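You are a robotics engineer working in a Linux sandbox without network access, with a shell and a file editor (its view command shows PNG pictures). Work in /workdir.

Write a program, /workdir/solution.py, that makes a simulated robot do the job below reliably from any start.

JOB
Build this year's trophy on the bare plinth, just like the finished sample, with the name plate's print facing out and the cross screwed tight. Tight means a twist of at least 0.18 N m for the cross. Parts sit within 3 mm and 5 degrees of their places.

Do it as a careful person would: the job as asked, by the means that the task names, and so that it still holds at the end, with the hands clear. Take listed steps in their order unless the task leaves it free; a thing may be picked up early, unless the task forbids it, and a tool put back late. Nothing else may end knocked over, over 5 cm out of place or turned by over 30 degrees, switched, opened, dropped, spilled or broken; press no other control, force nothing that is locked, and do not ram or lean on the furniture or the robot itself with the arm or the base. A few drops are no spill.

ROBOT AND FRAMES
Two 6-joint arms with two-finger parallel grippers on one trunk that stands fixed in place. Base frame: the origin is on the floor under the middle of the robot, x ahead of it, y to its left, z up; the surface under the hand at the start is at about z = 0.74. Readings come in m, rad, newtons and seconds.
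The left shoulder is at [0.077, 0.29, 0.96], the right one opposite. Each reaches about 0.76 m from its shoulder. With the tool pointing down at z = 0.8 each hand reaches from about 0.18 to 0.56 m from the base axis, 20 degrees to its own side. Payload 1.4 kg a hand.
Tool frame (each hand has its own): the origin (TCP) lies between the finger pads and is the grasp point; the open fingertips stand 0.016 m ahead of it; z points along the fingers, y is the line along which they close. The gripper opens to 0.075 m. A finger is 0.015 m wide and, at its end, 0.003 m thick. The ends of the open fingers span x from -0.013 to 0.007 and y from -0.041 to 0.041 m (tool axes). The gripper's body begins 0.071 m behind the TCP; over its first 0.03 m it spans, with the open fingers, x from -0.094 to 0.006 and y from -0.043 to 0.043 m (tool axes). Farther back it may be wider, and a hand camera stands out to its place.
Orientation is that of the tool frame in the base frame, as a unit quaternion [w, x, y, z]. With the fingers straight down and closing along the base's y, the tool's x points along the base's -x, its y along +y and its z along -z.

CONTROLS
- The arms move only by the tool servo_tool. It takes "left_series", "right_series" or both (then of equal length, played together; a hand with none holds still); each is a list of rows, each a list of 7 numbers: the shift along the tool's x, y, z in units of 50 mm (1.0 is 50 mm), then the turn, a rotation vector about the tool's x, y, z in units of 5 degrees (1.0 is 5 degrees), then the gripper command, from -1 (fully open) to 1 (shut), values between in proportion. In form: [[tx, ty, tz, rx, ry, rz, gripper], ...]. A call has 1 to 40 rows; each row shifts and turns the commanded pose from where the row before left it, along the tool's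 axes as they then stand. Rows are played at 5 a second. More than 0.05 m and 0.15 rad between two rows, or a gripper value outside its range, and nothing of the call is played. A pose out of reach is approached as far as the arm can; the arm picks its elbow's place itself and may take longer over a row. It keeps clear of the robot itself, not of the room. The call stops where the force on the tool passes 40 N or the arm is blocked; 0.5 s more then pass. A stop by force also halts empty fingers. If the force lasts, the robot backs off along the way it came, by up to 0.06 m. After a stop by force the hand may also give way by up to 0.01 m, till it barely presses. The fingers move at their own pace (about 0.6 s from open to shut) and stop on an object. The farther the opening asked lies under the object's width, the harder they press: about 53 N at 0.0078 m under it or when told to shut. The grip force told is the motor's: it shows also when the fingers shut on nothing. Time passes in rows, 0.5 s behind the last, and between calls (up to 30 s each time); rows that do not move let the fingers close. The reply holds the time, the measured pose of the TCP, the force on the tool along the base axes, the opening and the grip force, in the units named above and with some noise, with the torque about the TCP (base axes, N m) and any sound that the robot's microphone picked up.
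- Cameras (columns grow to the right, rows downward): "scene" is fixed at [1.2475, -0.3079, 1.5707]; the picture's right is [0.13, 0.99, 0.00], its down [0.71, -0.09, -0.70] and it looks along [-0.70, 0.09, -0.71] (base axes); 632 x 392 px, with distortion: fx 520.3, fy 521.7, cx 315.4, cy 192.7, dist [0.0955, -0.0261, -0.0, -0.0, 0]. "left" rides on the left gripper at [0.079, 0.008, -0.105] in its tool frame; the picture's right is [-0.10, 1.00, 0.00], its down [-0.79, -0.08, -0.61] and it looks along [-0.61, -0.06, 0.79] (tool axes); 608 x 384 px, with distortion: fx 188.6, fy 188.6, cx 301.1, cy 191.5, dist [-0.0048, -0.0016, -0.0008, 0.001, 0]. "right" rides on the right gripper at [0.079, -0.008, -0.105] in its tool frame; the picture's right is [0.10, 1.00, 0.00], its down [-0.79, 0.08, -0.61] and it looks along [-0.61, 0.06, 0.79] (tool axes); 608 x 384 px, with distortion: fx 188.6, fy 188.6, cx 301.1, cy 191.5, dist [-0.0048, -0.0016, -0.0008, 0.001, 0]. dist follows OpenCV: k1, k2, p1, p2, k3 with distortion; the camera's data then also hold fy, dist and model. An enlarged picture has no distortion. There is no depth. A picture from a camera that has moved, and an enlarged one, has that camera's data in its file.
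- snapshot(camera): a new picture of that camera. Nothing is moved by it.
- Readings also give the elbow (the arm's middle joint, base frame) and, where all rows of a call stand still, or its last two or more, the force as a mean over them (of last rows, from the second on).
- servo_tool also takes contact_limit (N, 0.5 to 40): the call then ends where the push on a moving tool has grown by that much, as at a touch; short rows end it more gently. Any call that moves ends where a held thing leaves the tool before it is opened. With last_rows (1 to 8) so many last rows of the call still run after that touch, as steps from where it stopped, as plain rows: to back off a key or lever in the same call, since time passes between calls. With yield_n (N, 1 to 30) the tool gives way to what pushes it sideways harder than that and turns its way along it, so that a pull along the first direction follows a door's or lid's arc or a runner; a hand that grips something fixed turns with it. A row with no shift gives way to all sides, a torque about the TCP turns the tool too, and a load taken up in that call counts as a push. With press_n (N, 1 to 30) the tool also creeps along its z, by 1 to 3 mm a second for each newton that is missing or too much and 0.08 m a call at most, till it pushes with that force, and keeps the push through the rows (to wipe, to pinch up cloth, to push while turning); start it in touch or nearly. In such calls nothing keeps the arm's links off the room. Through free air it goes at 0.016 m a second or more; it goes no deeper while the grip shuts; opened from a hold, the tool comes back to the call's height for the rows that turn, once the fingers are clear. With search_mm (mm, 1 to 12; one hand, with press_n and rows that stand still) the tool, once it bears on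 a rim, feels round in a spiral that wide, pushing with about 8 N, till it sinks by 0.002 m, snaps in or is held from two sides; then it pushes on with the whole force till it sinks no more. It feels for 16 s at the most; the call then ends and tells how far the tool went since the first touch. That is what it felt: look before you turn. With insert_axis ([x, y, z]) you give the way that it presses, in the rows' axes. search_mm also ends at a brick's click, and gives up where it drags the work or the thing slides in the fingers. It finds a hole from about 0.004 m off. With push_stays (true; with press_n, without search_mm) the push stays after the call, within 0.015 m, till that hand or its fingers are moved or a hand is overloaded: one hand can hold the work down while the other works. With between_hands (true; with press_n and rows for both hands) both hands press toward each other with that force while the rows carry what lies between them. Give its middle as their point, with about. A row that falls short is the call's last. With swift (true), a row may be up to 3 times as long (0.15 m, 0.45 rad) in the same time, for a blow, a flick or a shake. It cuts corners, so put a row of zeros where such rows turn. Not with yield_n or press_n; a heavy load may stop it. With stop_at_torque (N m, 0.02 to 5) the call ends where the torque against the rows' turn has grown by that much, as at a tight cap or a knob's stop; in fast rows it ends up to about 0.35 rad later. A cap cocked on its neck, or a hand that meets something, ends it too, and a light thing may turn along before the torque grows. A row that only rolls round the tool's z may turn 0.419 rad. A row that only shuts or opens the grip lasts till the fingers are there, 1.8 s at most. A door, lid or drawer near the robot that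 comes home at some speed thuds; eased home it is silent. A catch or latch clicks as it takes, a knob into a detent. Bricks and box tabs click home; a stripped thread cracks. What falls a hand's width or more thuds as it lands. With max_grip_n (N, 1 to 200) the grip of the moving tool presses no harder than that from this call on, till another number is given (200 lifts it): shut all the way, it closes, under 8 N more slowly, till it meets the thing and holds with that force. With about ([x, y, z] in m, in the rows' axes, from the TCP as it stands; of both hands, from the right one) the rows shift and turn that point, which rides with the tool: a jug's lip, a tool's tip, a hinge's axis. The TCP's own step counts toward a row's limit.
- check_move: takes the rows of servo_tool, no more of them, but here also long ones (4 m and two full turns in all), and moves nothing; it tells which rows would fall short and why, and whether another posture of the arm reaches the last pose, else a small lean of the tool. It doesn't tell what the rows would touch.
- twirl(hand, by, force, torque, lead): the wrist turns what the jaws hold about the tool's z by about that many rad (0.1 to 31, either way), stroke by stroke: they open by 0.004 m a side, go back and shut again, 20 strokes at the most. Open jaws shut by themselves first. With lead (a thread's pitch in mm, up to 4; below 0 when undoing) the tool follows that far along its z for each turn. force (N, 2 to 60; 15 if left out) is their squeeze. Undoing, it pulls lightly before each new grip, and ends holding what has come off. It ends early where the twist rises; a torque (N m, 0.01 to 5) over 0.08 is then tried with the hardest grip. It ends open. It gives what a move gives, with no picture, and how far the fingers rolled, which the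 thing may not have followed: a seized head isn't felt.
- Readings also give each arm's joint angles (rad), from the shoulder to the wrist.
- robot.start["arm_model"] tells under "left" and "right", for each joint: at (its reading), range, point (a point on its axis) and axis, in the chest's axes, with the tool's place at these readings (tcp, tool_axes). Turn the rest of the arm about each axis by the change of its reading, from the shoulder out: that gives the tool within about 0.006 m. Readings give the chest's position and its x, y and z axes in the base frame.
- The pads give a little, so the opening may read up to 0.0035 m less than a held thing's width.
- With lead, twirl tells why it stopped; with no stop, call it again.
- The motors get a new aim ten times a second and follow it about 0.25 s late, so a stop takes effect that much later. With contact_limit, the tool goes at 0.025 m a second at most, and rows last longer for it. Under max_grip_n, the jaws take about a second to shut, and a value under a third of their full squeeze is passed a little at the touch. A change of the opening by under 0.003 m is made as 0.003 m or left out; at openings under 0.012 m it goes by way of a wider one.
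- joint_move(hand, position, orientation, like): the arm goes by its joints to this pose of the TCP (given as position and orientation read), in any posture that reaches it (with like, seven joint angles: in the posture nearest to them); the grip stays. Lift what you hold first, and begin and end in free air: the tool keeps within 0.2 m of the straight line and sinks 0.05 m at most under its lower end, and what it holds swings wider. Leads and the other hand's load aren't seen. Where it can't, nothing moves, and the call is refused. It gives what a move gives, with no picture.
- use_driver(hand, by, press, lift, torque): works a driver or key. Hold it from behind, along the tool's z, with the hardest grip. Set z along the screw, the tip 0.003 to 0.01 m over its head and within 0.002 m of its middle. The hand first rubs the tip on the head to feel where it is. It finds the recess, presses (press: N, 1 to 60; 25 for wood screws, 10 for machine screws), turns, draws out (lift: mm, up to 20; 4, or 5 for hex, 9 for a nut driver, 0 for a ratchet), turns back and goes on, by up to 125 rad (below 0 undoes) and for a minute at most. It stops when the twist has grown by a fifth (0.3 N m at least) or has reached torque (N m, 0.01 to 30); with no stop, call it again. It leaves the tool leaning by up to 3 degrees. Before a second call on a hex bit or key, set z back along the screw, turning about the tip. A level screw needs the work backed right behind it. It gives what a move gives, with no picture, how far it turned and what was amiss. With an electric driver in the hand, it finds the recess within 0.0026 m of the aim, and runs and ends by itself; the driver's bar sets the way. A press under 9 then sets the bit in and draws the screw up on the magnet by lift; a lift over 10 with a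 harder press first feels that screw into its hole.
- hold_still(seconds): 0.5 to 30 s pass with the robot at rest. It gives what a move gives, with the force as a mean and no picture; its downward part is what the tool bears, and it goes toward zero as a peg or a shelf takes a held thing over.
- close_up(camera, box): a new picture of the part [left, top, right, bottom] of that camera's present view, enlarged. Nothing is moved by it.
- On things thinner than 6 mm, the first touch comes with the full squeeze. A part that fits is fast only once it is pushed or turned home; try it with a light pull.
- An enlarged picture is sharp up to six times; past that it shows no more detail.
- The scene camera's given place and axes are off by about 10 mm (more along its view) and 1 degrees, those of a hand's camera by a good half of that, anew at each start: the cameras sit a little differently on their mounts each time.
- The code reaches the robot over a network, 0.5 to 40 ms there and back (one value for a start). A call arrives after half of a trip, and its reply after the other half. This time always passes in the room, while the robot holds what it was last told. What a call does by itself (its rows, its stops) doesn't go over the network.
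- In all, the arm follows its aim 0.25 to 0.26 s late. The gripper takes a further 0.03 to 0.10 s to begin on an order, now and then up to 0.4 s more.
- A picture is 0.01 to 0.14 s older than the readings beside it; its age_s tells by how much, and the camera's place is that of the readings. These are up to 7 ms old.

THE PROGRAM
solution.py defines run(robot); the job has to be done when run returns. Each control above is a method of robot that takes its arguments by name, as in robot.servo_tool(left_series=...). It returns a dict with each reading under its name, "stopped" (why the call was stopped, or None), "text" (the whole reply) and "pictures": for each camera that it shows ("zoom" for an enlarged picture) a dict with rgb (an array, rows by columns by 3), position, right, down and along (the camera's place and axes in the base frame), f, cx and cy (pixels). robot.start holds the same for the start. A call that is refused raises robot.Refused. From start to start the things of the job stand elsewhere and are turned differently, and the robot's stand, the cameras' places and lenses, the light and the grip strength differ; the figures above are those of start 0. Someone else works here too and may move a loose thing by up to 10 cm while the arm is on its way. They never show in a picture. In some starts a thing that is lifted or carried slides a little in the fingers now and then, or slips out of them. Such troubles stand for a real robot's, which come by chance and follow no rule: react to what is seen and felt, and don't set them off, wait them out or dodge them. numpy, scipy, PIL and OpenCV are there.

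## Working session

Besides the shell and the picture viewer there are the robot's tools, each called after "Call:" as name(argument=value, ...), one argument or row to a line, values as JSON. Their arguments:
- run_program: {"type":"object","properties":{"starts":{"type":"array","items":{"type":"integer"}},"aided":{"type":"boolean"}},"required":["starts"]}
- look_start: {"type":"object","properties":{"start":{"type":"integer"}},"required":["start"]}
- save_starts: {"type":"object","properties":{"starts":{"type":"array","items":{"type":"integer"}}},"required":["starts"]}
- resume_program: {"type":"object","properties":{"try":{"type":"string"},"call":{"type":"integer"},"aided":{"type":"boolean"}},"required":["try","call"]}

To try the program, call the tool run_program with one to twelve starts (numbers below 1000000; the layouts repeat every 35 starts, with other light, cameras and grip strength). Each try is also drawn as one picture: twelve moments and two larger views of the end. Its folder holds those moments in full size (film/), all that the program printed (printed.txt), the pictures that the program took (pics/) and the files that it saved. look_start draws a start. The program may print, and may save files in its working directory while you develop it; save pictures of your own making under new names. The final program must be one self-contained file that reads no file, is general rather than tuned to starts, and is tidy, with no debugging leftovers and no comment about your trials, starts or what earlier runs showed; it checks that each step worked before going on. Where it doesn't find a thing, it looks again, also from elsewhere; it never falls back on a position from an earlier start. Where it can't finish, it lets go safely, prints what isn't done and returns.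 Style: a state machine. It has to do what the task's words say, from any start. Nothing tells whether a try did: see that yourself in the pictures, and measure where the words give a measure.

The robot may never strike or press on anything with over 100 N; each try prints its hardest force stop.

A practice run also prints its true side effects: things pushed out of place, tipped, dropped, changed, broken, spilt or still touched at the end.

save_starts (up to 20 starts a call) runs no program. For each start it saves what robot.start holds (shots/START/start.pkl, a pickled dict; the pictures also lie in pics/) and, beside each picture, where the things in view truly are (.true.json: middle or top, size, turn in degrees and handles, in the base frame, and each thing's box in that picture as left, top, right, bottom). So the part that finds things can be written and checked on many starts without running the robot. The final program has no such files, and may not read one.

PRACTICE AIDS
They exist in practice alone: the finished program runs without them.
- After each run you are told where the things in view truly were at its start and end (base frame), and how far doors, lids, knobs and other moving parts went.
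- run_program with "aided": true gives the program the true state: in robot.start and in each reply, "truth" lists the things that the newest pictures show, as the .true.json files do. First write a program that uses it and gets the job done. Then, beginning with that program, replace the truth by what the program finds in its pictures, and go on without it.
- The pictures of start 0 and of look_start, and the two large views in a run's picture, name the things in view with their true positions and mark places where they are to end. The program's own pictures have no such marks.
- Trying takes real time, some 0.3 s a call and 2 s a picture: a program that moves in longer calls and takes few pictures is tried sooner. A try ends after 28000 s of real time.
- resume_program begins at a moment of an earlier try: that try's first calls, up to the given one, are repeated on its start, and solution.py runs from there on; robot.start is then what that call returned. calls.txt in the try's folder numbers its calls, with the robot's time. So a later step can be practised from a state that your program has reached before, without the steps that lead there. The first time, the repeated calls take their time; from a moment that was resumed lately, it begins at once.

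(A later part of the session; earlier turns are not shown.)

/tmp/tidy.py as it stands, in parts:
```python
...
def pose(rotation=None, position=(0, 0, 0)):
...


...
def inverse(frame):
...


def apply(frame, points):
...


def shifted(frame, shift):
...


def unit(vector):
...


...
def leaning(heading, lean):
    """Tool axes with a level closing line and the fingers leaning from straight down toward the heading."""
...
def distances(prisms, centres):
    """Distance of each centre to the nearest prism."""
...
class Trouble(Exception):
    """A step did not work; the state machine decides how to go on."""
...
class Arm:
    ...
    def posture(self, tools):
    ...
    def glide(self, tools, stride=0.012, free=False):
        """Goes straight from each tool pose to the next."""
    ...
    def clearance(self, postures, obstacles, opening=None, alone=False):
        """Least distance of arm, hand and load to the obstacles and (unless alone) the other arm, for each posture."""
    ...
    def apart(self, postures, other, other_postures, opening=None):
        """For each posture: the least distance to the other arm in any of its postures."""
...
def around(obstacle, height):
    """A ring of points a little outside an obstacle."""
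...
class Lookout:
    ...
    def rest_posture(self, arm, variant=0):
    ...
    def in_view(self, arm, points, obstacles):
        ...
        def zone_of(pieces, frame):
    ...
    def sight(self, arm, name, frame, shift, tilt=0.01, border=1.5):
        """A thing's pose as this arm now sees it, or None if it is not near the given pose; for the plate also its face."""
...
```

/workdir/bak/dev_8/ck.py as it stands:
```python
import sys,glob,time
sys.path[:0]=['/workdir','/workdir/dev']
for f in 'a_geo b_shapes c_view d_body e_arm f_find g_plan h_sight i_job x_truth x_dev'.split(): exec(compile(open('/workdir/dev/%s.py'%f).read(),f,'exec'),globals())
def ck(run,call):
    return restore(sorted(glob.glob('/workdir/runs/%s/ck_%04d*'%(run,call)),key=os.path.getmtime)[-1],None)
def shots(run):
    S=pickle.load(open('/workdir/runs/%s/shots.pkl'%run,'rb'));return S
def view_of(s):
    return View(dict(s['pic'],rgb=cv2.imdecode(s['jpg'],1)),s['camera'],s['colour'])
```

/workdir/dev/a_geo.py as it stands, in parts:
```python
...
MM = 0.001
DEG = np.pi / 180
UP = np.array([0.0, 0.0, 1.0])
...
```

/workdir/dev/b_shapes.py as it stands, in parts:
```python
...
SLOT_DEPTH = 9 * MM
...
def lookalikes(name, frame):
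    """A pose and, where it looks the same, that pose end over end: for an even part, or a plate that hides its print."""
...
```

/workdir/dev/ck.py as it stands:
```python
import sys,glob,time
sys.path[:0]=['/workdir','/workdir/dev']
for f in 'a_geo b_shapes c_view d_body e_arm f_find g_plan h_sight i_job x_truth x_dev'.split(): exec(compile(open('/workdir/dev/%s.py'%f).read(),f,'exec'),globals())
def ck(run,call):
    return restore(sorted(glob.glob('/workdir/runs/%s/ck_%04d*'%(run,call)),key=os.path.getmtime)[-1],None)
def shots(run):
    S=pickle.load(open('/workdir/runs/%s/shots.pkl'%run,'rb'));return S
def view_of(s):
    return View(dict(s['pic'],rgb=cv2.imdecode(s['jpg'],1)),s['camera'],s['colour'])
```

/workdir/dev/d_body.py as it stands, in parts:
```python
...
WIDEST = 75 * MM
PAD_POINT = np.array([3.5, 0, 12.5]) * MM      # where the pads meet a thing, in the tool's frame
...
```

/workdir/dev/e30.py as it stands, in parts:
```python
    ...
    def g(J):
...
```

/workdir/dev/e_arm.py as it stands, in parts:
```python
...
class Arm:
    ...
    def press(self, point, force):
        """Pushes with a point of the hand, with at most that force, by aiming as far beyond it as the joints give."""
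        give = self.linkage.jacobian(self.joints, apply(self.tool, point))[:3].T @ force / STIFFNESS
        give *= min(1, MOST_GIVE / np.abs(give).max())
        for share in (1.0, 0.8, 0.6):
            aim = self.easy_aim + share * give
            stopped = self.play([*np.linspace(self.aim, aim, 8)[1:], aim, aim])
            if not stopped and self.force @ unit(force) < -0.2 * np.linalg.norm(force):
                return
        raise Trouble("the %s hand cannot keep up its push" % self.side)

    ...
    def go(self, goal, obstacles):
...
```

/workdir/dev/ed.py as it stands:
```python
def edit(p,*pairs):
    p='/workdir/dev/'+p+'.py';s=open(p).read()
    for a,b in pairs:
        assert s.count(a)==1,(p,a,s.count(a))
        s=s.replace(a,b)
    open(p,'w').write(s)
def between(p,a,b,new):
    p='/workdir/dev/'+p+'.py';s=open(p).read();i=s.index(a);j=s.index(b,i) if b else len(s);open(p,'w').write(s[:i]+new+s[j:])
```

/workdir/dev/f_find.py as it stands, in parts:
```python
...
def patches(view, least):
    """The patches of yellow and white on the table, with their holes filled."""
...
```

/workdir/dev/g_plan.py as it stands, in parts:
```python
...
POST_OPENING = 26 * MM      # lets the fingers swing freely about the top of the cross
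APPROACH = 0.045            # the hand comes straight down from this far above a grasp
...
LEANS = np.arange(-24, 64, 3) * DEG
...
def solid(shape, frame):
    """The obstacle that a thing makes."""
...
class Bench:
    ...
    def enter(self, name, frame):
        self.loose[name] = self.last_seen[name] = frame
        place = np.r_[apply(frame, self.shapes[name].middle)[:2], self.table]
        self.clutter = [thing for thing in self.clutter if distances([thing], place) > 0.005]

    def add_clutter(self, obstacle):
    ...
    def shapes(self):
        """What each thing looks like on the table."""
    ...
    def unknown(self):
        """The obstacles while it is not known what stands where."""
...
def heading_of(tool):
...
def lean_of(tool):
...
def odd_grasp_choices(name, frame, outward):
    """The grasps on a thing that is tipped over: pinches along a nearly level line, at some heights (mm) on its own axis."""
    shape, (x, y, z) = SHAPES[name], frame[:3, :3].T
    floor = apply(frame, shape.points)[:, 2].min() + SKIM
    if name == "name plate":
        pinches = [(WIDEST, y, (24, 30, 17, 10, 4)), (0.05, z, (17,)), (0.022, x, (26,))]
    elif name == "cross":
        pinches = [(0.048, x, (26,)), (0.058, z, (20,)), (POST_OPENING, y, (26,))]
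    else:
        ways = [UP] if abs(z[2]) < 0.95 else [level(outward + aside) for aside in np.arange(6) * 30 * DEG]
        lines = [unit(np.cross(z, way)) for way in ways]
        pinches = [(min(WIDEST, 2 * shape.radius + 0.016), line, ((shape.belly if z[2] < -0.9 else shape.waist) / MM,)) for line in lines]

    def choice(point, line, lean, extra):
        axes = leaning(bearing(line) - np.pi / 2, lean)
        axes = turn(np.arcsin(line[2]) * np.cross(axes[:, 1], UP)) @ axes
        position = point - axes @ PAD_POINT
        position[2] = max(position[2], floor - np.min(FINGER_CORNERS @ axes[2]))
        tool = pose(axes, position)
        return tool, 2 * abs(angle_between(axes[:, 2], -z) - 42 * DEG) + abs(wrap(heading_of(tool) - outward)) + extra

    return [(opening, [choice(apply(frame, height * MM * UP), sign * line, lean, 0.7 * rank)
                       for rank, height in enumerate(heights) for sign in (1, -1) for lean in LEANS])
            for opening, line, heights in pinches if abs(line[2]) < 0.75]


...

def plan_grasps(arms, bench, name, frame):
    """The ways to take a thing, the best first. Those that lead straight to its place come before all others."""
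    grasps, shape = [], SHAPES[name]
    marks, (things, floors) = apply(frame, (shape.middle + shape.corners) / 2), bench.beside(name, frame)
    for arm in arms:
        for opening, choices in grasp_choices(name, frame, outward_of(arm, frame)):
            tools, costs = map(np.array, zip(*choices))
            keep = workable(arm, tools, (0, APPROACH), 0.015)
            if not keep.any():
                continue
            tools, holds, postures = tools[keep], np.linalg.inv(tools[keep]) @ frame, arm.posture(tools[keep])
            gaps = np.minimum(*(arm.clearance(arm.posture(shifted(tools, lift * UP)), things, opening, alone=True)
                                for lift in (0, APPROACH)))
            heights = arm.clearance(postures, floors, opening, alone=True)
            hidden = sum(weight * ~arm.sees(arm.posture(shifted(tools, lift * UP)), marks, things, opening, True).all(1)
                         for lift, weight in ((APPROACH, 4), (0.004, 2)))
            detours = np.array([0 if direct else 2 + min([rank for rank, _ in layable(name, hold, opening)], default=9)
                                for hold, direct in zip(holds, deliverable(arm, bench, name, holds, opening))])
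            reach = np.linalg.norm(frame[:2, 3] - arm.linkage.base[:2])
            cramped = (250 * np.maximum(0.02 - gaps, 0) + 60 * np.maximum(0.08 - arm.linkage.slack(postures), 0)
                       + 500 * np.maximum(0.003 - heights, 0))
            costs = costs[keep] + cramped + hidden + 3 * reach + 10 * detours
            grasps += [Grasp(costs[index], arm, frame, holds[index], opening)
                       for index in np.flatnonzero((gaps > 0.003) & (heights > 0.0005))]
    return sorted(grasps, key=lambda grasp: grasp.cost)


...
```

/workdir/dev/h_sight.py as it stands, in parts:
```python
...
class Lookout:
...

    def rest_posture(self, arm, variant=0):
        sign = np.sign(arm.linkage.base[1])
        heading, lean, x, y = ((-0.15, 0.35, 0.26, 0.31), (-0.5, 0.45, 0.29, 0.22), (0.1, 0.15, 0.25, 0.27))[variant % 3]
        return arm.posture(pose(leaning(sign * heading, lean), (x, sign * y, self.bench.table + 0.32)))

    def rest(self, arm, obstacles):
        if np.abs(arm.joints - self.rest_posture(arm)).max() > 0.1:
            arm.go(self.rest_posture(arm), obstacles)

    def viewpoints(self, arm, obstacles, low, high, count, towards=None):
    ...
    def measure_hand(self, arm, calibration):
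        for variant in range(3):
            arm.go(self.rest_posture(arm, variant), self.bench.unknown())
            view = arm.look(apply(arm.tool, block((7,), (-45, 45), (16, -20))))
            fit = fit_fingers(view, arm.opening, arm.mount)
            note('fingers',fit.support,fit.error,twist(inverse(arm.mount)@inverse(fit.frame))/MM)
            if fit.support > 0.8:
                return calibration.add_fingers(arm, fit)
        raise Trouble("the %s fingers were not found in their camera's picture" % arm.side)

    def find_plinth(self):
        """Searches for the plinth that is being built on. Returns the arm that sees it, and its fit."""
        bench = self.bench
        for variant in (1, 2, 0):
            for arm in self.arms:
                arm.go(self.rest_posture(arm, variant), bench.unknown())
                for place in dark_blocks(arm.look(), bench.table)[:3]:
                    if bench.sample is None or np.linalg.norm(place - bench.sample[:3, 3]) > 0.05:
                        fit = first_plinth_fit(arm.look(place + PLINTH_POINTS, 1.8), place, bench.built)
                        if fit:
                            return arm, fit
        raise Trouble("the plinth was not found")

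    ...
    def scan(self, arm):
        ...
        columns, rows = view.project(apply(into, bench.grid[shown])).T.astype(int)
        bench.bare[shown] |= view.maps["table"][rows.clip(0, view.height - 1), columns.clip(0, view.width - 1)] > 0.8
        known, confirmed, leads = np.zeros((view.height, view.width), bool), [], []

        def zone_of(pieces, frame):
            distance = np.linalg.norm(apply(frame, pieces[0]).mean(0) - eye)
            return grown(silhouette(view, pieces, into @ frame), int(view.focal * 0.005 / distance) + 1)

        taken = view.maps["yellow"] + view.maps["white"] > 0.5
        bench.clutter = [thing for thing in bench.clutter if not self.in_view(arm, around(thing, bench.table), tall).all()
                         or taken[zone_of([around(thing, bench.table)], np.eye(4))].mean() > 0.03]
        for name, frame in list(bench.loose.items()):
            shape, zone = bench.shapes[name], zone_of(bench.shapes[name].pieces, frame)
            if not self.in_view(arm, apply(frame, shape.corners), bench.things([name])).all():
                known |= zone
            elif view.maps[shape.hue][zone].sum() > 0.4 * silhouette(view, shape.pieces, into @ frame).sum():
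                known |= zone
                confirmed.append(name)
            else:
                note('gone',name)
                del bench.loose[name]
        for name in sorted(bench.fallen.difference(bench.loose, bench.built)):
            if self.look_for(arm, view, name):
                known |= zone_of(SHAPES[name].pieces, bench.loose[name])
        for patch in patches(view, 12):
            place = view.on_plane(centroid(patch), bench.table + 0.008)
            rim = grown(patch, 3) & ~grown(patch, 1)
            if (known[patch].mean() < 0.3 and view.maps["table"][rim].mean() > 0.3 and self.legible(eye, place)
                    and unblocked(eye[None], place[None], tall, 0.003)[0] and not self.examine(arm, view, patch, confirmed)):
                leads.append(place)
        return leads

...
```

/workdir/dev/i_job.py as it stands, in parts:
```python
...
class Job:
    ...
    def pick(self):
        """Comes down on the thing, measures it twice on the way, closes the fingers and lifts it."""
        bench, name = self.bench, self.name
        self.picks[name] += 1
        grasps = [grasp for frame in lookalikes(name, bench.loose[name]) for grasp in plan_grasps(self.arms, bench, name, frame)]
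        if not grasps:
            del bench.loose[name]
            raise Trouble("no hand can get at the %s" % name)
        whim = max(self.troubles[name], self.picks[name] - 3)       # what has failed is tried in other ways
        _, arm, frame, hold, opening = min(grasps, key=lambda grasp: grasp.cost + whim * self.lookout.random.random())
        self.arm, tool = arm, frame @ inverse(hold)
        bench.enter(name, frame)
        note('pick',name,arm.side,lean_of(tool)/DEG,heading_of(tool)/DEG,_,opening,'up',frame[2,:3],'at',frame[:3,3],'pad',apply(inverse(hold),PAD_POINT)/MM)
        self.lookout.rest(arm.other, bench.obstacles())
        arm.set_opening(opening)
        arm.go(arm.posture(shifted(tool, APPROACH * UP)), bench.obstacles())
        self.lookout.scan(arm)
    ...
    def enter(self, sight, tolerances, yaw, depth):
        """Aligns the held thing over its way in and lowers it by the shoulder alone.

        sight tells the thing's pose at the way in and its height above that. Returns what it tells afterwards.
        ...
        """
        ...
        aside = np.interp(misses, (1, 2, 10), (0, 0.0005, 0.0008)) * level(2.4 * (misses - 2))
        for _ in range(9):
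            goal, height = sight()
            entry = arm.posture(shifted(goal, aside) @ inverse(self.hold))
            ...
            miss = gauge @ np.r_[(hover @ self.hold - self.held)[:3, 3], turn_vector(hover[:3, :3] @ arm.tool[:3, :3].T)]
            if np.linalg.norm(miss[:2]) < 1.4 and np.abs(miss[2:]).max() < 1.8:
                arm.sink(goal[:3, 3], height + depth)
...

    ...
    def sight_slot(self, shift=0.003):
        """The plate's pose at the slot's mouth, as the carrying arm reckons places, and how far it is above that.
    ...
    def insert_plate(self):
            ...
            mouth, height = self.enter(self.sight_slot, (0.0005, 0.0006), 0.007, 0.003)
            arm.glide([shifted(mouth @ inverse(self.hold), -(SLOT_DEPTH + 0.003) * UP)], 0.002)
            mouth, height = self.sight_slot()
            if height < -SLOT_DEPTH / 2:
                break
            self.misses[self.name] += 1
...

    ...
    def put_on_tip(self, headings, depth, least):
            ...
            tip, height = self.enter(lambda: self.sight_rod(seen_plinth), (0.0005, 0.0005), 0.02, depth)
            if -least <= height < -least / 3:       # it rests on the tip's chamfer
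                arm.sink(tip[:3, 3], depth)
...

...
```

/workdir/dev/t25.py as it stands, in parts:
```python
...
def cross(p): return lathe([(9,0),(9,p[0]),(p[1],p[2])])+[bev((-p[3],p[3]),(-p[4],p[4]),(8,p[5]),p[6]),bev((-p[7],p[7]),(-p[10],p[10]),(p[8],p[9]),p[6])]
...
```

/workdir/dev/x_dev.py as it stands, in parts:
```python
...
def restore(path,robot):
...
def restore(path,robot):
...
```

```bash
cd /workdir && cat > /tmp/p.py <<'E'
import sys;sys.path.insert(0,'/workdir/dev')
from ed import *
edit('g_plan',
('''        self.loose[name] = self.last_seen[name] = frame
        place = np.r_[apply(frame, self.shapes[name].middle)[:2], self.table]
        self.clutter = [thing for thing in self.clutter if distances([thing], place) > 0.005]
''','''        """Notes where a thing lies. Clutter at the same place was a partial view of it."""
        self.loose[name] = self.last_seen[name] = frame
        place, own = np.r_[apply(frame, self.shapes[name].middle)[:2], self.table], solid(self.shapes[name], frame)
        self.clutter = [thing for thing in self.clutter
                        if distances([thing], place) > 0.005 and distances([own], np.r_[thing[:2], self.table]) > 0.01]
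'''),
('''at some heights (mm) on its own axis."""''','''at some points (mm) across and up it."""'''),
('''        pinches = [(WIDEST, y, (24, 30, 17, 10, 4)), (0.05, z, (17,)), (0.022, x, (26,))]
''','''        pinches = [(WIDEST, y, [(0, up) for up in (24, 30, 17, 10, 4)]), (0.022, x, [(0, 26)]),
                   (0.05, z, [(across, 17) for across in (0, -12, 12, -22, 22, -30, 30)])]
'''),
('''        pinches = [(0.048, x, (26,)), (0.058, z, (20,)), (POST_OPENING, y, (26,))]
''','''        pinches = [(0.048, x, [(0, 26)]), (0.058, z, [(0, 20)]), (POST_OPENING, y, [(0, 26)])]
'''),
('''        lines = [unit(np.cross(z, way)) for way in ways]
        pinches = [(min(WIDEST, 2 * shape.radius + 0.016), line, ((shape.belly if z[2] < -0.9 else shape.waist) / MM,)) for line in lines]
''','''        up = (shape.belly if z[2] < -0.9 else shape.waist) / MM
        pinches = [(min(WIDEST, 2 * shape.radius + 0.016), unit(np.cross(z, way)), [(0, up)]) for way in ways]
'''),
('''    return [(opening, [choice(apply(frame, height * MM * UP), sign * line, lean, 0.7 * rank)
                       for rank, height in enumerate(heights) for sign in (1, -1) for lean in LEANS])
            for opening, line, heights in pinches if abs(line[2]) < 0.75]
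''','''    return [(opening, [choice(apply(frame, np.r_[0, point] * MM), sign * line, lean, 0.7 * rank + abs(point[0]) / 4)
                       for rank, point in enumerate(points) for sign in (1, -1) for lean in LEANS])
            for opening, line, points in pinches if abs(line[2]) < 0.75]
'''),
('''def plan_grasps(arms, bench, name, frame):''','''def rest_posture(arm, table, variant=0):
    heading, lean, x, y = ((-0.15, 0.35, 0.26, 0.31), (-0.5, 0.45, 0.29, 0.22), (0.1, 0.15, 0.25, 0.27))[variant]
    sign = np.sign(arm.linkage.base[1])
    return arm.posture(pose(leaning(sign * heading, lean), (x, sign * y, table + 0.32)))


def plan_grasps(arms, bench, name, frame):'''),
('''            gaps = np.minimum(*(arm.clearance(arm.posture(shifted(tools, lift * UP)), things, opening, alone=True)
                                for lift in (0, APPROACH)))
''','''            above = arm.posture(shifted(tools, APPROACH * UP))
            gaps = np.minimum(*(arm.clearance(each, things, opening, alone=True) for each in (postures, above)))
            gaps = np.minimum(gaps, arm.apart(above, arm.other, [rest_posture(arm.other, bench.table)], opening))
'''))
edit('h_sight',
('''    def rest_posture(self, arm, variant=0):
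        sign = np.sign(arm.linkage.base[1])
        heading, lean, x, y = ((-0.15, 0.35, 0.26, 0.31), (-0.5, 0.45, 0.29, 0.22), (0.1, 0.15, 0.25, 0.27))[variant % 3]
        return arm.posture(pose(leaning(sign * heading, lean), (x, sign * y, self.bench.table + 0.32)))

''',''),
('''        if np.abs(arm.joints - self.rest_posture(arm)).max() > 0.1:
            arm.go(self.rest_posture(arm), obstacles)
''','''        posture = rest_posture(arm, self.bench.table)
        if np.abs(arm.joints - posture).max() > 0.1:
            arm.go(posture, obstacles)
'''),
('arm.go(self.rest_posture(arm, variant), self.bench.unknown())','arm.go(rest_posture(arm, self.bench.table, variant), self.bench.unknown())'),
('arm.go(self.rest_posture(arm, variant), bench.unknown())','arm.go(rest_posture(arm, bench.table, variant), bench.unknown())'),
('''        taken = view.maps["yellow"] + view.maps["white"] > 0.5
        bench.clutter = [thing for thing in bench.clutter if not self.in_view(arm, around(thing, bench.table), tall).all()
                         or taken[zone_of([around(thing, bench.table)], np.eye(4))].mean() > 0.03]
''',''),
('''        for patch in patches(view, 12):
''','''        taken = (view.maps["yellow"] + view.maps["white"] > 0.5) & ~known
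        bench.clutter = [thing for thing in bench.clutter if not self.in_view(arm, around(thing, bench.table), tall).all()
                         or taken[zone_of([around(thing, bench.table)], np.eye(4))].mean() > 0.03]
        for patch in patches(view, 12):
'''))
edit('i_job',
('''        for _ in range(9):
            goal, height = sight()''','''        for allowance in np.linspace(1.4, 2.6, 9):
            goal, height = sight()'''),
('''np.linalg.norm(miss[:2]) < 1.4 and np.abs(miss[2:]).max() < 1.8:''','''np.linalg.norm(miss[:2]) < allowance and np.abs(miss[2:]).max() < allowance + 0.4:'''),
('''            arm.glide([shifted(mouth @ inverse(self.hold), -(SLOT_DEPTH + 0.003) * UP)], 0.002)
            mouth, height = self.sight_slot()
            if height < -SLOT_DEPTH / 2:
''','''            for beyond in (0.003, 0.006, 0.009):
                arm.glide([shifted(mouth @ inverse(self.hold), -(SLOT_DEPTH + beyond) * UP)], 0.002)
                mouth, height = self.sight_slot()
                if not -SLOT_DEPTH / 2 <= height < -0.002:
                    break
            if height < -SLOT_DEPTH / 2:
'''),
('if -least <= height < -least / 3:       #','if -least <= height < 0.0005 - least / 2:       #'),
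('''            del bench.loose[name]
            raise Trouble("no hand can get at the %s" % name)
''','''            del bench.loose[name]
            raise Trouble("no hand can get at the %s" % name)
'''))
edit('e_arm',('for share in (1.0, 0.8, 0.6):','for share in (1.0, 0.8, 0.6, 0.45):'))
E
python3 /tmp/p.py; grep -n "rest_posture" dev/[a-i]_*.py dev/x_*.py dev/e2[89].py dev/e30.py; grep -n "SLOT_DEPTH =\|SLOT_DEPTH," dev/b_shapes.py
cat > dev/t74.py <<'E'
from ck import *
def show(J,name):
    b=J.bench;t=time.time();b.enter(name,b.loose[name])
    G=sorted([g for f in lookalikes(name,b.loose[name]) for g in plan_grasps(J.arms,b,name,f)],key=lambda g:g.cost)
    print(len(G),'%.1fs'%(time.time()-t),[(g.arm.side,round(g.cost,1),round(lean_of(g.frame@inverse(g.hold))/DEG),round(heading_of(g.frame@inverse(g.hold))/DEG),g.opening,(apply(inverse(g.hold),PAD_POINT)/MM).round()) for g in G[:2]])
for f in sorted(glob.glob('runs/052_start221/ck_*PICK*')+glob.glob('runs/052_start215/ck_0119*PICK*')): print(f[5:30],end=' ');show(restore(f,None),'name plate')
for f in sorted(glob.glob('runs/052_start244/ck_*PICK_round*')): print(f[5:30],end=' ');show(restore(f,None),'round foot')
E
OMP_NUM_THREADS=1 python3 dev/t74.py
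```

```text
dev/g_plan.py:245:def rest_posture(arm, table, variant=0):
dev/g_plan.py:264:            gaps = np.minimum(gaps, arm.apart(above, arm.other, [rest_posture(arm.other, bench.table)], opening))
dev/h_sight.py:22:        posture = rest_posture(arm, self.bench.table)
dev/h_sight.py:44:            arm.go(rest_posture(arm, self.bench.table, variant), self.bench.unknown())
dev/h_sight.py:57:                arm.go(rest_posture(arm, bench.table, variant), bench.unknown())
71:SLOT_DEPTH = 9 * MM
052_start215/ck_0119_PICK 17 0.1s [('right', np.float64(2.4), 39, -26, 0.075, array([-0., -0., 23.])), ('right', np.float64(2.6), 36, -26, 0.075, array([ 0., -0., 23.]))]
052_start221/ck_0105_PICK 24 0.1s [('right', np.float64(2.6), 39, -36, 0.075, array([-0., -0., 23.])), ('right', np.float64(2.8), 36, -36, 0.075, array([-0., -0., 23.]))]
052_start221/ck_0153_PICK 0 1.2s []
052_start221/ck_0172_PICK 0 1.0s []
052_start221/ck_0192_PICK 0 1.0s []
052_start221/ck_0219_PICK 0 1.0s []
052_start221/ck_0239_PICK 0 1.0s []
052_start221/ck_0259_PICK 0 1.0s []
052_start221/ck_0304_PICK 0 1.2s []
052_start221/ck_0323_PICK 14 1.3s [('right', np.float64(28.2), 39, 68, 0.075, array([-0., -0., 30.])), ('right', np.float64(28.3), 42, 68, 0.075, array([ 0., -0., 30.]))]
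052_start244/ck_0162_PICK 331 1.4s [('right', np.float64(1.8), 45, 79, 0.07400000000000001, array([-0.,  0.,  7.])), ('right', np.float64(1.9), 42, 79, 0.07400000000000001, array([0., 0., 7.]))]
052_start244/ck_0167_PICK 295 1.1s [('right', np.float64(3.0), 36, -91, 0.07400000000000001, array([0., 0., 7.])), ('right', np.float64(3.0), 36, 89, 0.07400000000000001, array([-0., -0.,  7.]))]
052_start244/ck_0176_PICK 295 1.3s [('right', np.float64(3.0), 36, -91, 0.07400000000000001, array([0., 0., 7.])), ('right', np.float64(3.0), 36, 89, 0.07400000000000001, array([-0., -0.,  7.]))]
052_start244/ck_0185_PICK 295 1.2s [('right', np.float64(3.0), 36, -91, 0.07400000000000001, array([0., 0., 7.])), ('right', np.float64(3.0), 36, 89, 0.07400000000000001, array([-0., -0.,  7.]))]
```

```bash
cd /workdir && cat dev/e28.py dev/e30.py dev/e29.py; sed -n '1,60p' dev/b_shapes.py; sed -n '/^def usual/,/^def [a-z]*(/p;/^def levelled/,/^$/p' dev/f_find.py
```

```text
STOP_AFTER=6
def peek(J,n):
    T={t['name']:t for t in J.robot.snapshot(camera='scene').get('truth',())}
    LOG('      truth',[(t['centre'],t['yaw'],t['tilt']) for t in (T.get(n),) if t])
_choose=Job.choose
Job.choose=lambda J: State.DONE if 'name plate' in J.bench.built else _choose(J)
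def main(robot):
    if RESUME: J=restore(RESUME,robot);J.robot=robot;J.run();return
    J=Job(robot);J.calibrate();B=J.bench;L=J.lookout;L.survey(list(SHAPES));rng=np.random.default_rng(int(B.plinth[0,3]*1e7))
    n=J.name='name plate';J.pick();A=J.arm;J.check_hold();p0=J.held[:3,3]
    u=rng.random()
    if u<.6:
        A.glide([shifted(A.tool,rng.uniform((-.008,-.008,-.02),(.008,.008,.03)))],.004)
        A.set_opening(J.width+.016);A.set_opening(0);J.state=State.ROUTE
    else:
        DEV['slip']=A.side,rng.uniform(.1,.7),J.width;L.rest(A.other,B.obstacles());J.state=State.INSERT_PLATE
    J.run();print('picks',J.picks[n],'calls',DEV['calls'],B.built)
STOP_AFTER=6
def peek(J,n):
    T={t['name']:t for t in J.robot.snapshot(camera='scene').get('truth',())}
    LOG('      truth',[(t['centre'],t['yaw'],t['tilt']) for t in (T.get(n),) if t])
def hook(f):
    def g(J):
        if DEV.get('slip') is None: DEV['ok']=True;return State.DONE
        return f(J)
    return g
Job.thread=hook(Job.thread);Job.start_cross=hook(Job.start_cross)
def main(robot):
    global SHAPES
    J=Job(robot);J.calibrate();B=J.bench;L=J.lookout;L.survey(list(SHAPES));rng=np.random.default_rng(int(B.plinth[0,3]*1e7))
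    for n in rng.permutation(list(STACK)+['cross','cross'])[:3]:
        n=str(n);SHAPES={n:SHAPES[n],**SHAPES};J.name=n;c0=DEV['calls'];J.troubles.clear();J.picks.clear();B.fallen.discard(n)
        try:
            for _ in range(4):
                if J.choose() is State.PICK and J.pick() is State.ROUTE: break
            A=J.arm;s=J.route();u=rng.random();DEV['ok']=False
            if u<.65:
                A.glide([shifted(A.tool,rng.uniform((-.008,-.008,-.03),(.008,.008,.03)))],.004)
                A.set_opening(J.width+.016);A.set_opening(0);J.state=State.ROUTE
            else:
                L.rest(A.other,B.obstacles());DEV['slip']=A.side,rng.uniform(.05,.4),J.width;J.state=s
            LOG('#### drop',n,u);J.run();print('>>',n,'low' if u<.65 else 'carry','OK' if DEV['ok'] else 'FAIL','picks',J.picks[n],'calls',DEV['calls']-c0)
            if J.hold is not None: J.set_down()
        except Trouble as t:
            print('setup trouble',n,t)
            if J.hold is not None: return
STOP_AFTER=6
def peek(J,n): pass
_choose=Job.choose
Job.choose=lambda J: State.DONE if 'name plate' in J.bench.built else _choose(J)
def main(robot):
    J=Job(robot);J.run();print('picks',J.picks['name plate'],'misses',J.misses['name plate'],'calls',DEV['calls'],J.bench.built,'width %.4f'%J.width)

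# ---------------------------------------------------------------- the things, in mm

class Shape:
    """A thing's convex pieces in its own frame, with z along its upright axis and the origin at its foot."""

    def __init__(self, pieces, material, details=()):
        self.pieces, self.material, self.details = pieces, material, list(details)
        self.hue = "grey" if material == "white" else material      # what it shows even in deep shade
        self.points = np.vstack(pieces)
        low, high = self.points.min(0), self.points.max(0)
        self.corners = block(*np.c_[low, high] / MM)
        self.middle, self.radius, self.height = (low + high) / 2, high[0], high[2]
        self.weight = sum(ConvexHull(piece).volume for piece in pieces) * (2600 if material == "white" else 8000) * 9.8


class TurnedPart(Shape):
    """A part with a hole for the rod. It is pinched from a height upward, where its side is straight.

    tilts: the angles from upright, in degrees, at which it may lie after a fall.
    """

    def __init__(self, material, pinch, profile, tilts=(90,)):
        super().__init__(lathe(profile), material, [circle(4.3, profile[-1][1]) * MM])
        self.pinch, self.tilts = pinch * MM, tilts
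        self.belly = max(height * MM for radius, height in profile if radius * MM > self.radius - 0.0001)
        widest = max(radius for radius, height in profile if height >= pinch)
        self.width = 2 * widest * MM
        self.waist = (pinch + max(height for radius, height in profile if radius > widest - 0.1)) / 2 * MM


def ring(radius):
    return TurnedPart("brass", 2.5, [(radius - 1.4, 0), (radius, 1), (radius, 9), (radius - 1.4, 10)])


def bevelled(xs, ys, zs, by=0.45):
    inner = [(low + by, high - by) for low, high in (xs, ys, zs)]
    return np.vstack([block(xs, inner[1], inner[2]), block(inner[0], ys, inner[2]), block(inner[0], inner[1], zs)])


STACK = {
    "round foot": TurnedPart("white", 2.5, [(27.6, 0), (29, 0.9), (29, 9), (25.5, 9.6), (25.5, 13), (24.2, 14)], (90, 180)),
    "large ring": ring(23),
    "cone": TurnedPart("white", 18, [(20, 0), (20, 3), (18.3, 7), (16.55, 11), (15.4, 15), (14.5, 19), (14.5, 26)], (103.4, 180)),
    "medium ring": ring(17),
    "stem": TurnedPart("white", 23, [(13, 0), (12.55, 3), (11.4, 9), (10.5, 15), (9.85, 21), (9.5, 27), (9.55, 34)], (95.8, 180)),
    "small ring": ring(12),
    "collar": TurnedPart("white", 3.5, [(12, 0), (18, 2.5), (18, 10.5), (12, 13)]),
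    "neck": TurnedPart("brass", 5, [(8.5, 0), (8.5, 15)]),
    "crown": TurnedPart("white", 13, [(11.5, 0), (13.5, 8), (17.5, 16), (17.5, 24), (13, 28.5), (8, 31)], (69.4, 90, 135, 180)),
}
CROSS = Shape(lathe([(9, 0), (9, 10), (6.8, 11.5)]) + [bevelled((-4.85, 4.85), (-4.9, 4.9), (9, 39.85)),
                                                        bevelled((-14.85, 14.85), (-4.85, 4.85), (21.1, 30.85))], "brass")
PLATE = Shape([bevelled((-1.5, 1.5), (-35, 35), (0, 34), 0.2)], "gold")         # its print faces along -x
PLATE_TOP = bevelled((-1.5, 1.5), (-35, 35), (9, 34), 0.2)                      # what a slot leaves in view
SHAPES = {"name plate": PLATE, **STACK, "cross": CROSS}                         # in the order of the work
HOLDER = block((-18, 18), (-45, 45), (-3, 9))
AT_REST = {**SHAPES, "name plate": Shape([HOLDER, PLATE_TOP], "yellow", [PLATE_TOP]),
           "holder": Shape([block((0, side), (-45, 45), (-3, 9)) for side in (-18, 18)], "yellow")}
```

```bash
cd /workdir && ls && wc -l dev/{a_geo,b_shapes,c_view,d_body,e_arm,f_find,g_plan,h_sight,i_job}.py && cat mk.sh
```

```text
bak
build.py
dev
grid.py
l.sh
lay.py
mk.sh
mont.py
p.sh
pics
runs
sh.py
shots
solution.py
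start0
tab.py
v
    92 dev/a_geo.py
   159 dev/b_shapes.py
   227 dev/c_view.py
   136 dev/d_body.py
   354 dev/e_arm.py
   320 dev/f_find.py
   337 dev/g_plan.py
   338 dev/h_sight.py
   551 dev/i_job.py
  2514 total
#!/bin/bash
# usage: [R=checkpoint] mk.sh file...   (dev files after the library)
cd /workdir/dev && cat a_geo.py b_shapes.py c_view.py d_body.py e_arm.py f_find.py g_plan.py h_sight.py i_job.py $(for f in "$@"; do echo $f.py; done) > ../solution.py && echo "RESUME='$R'" >> ../solution.py && python3 -m py_compile ../solution.py && rm -rf ../__pycache__
```

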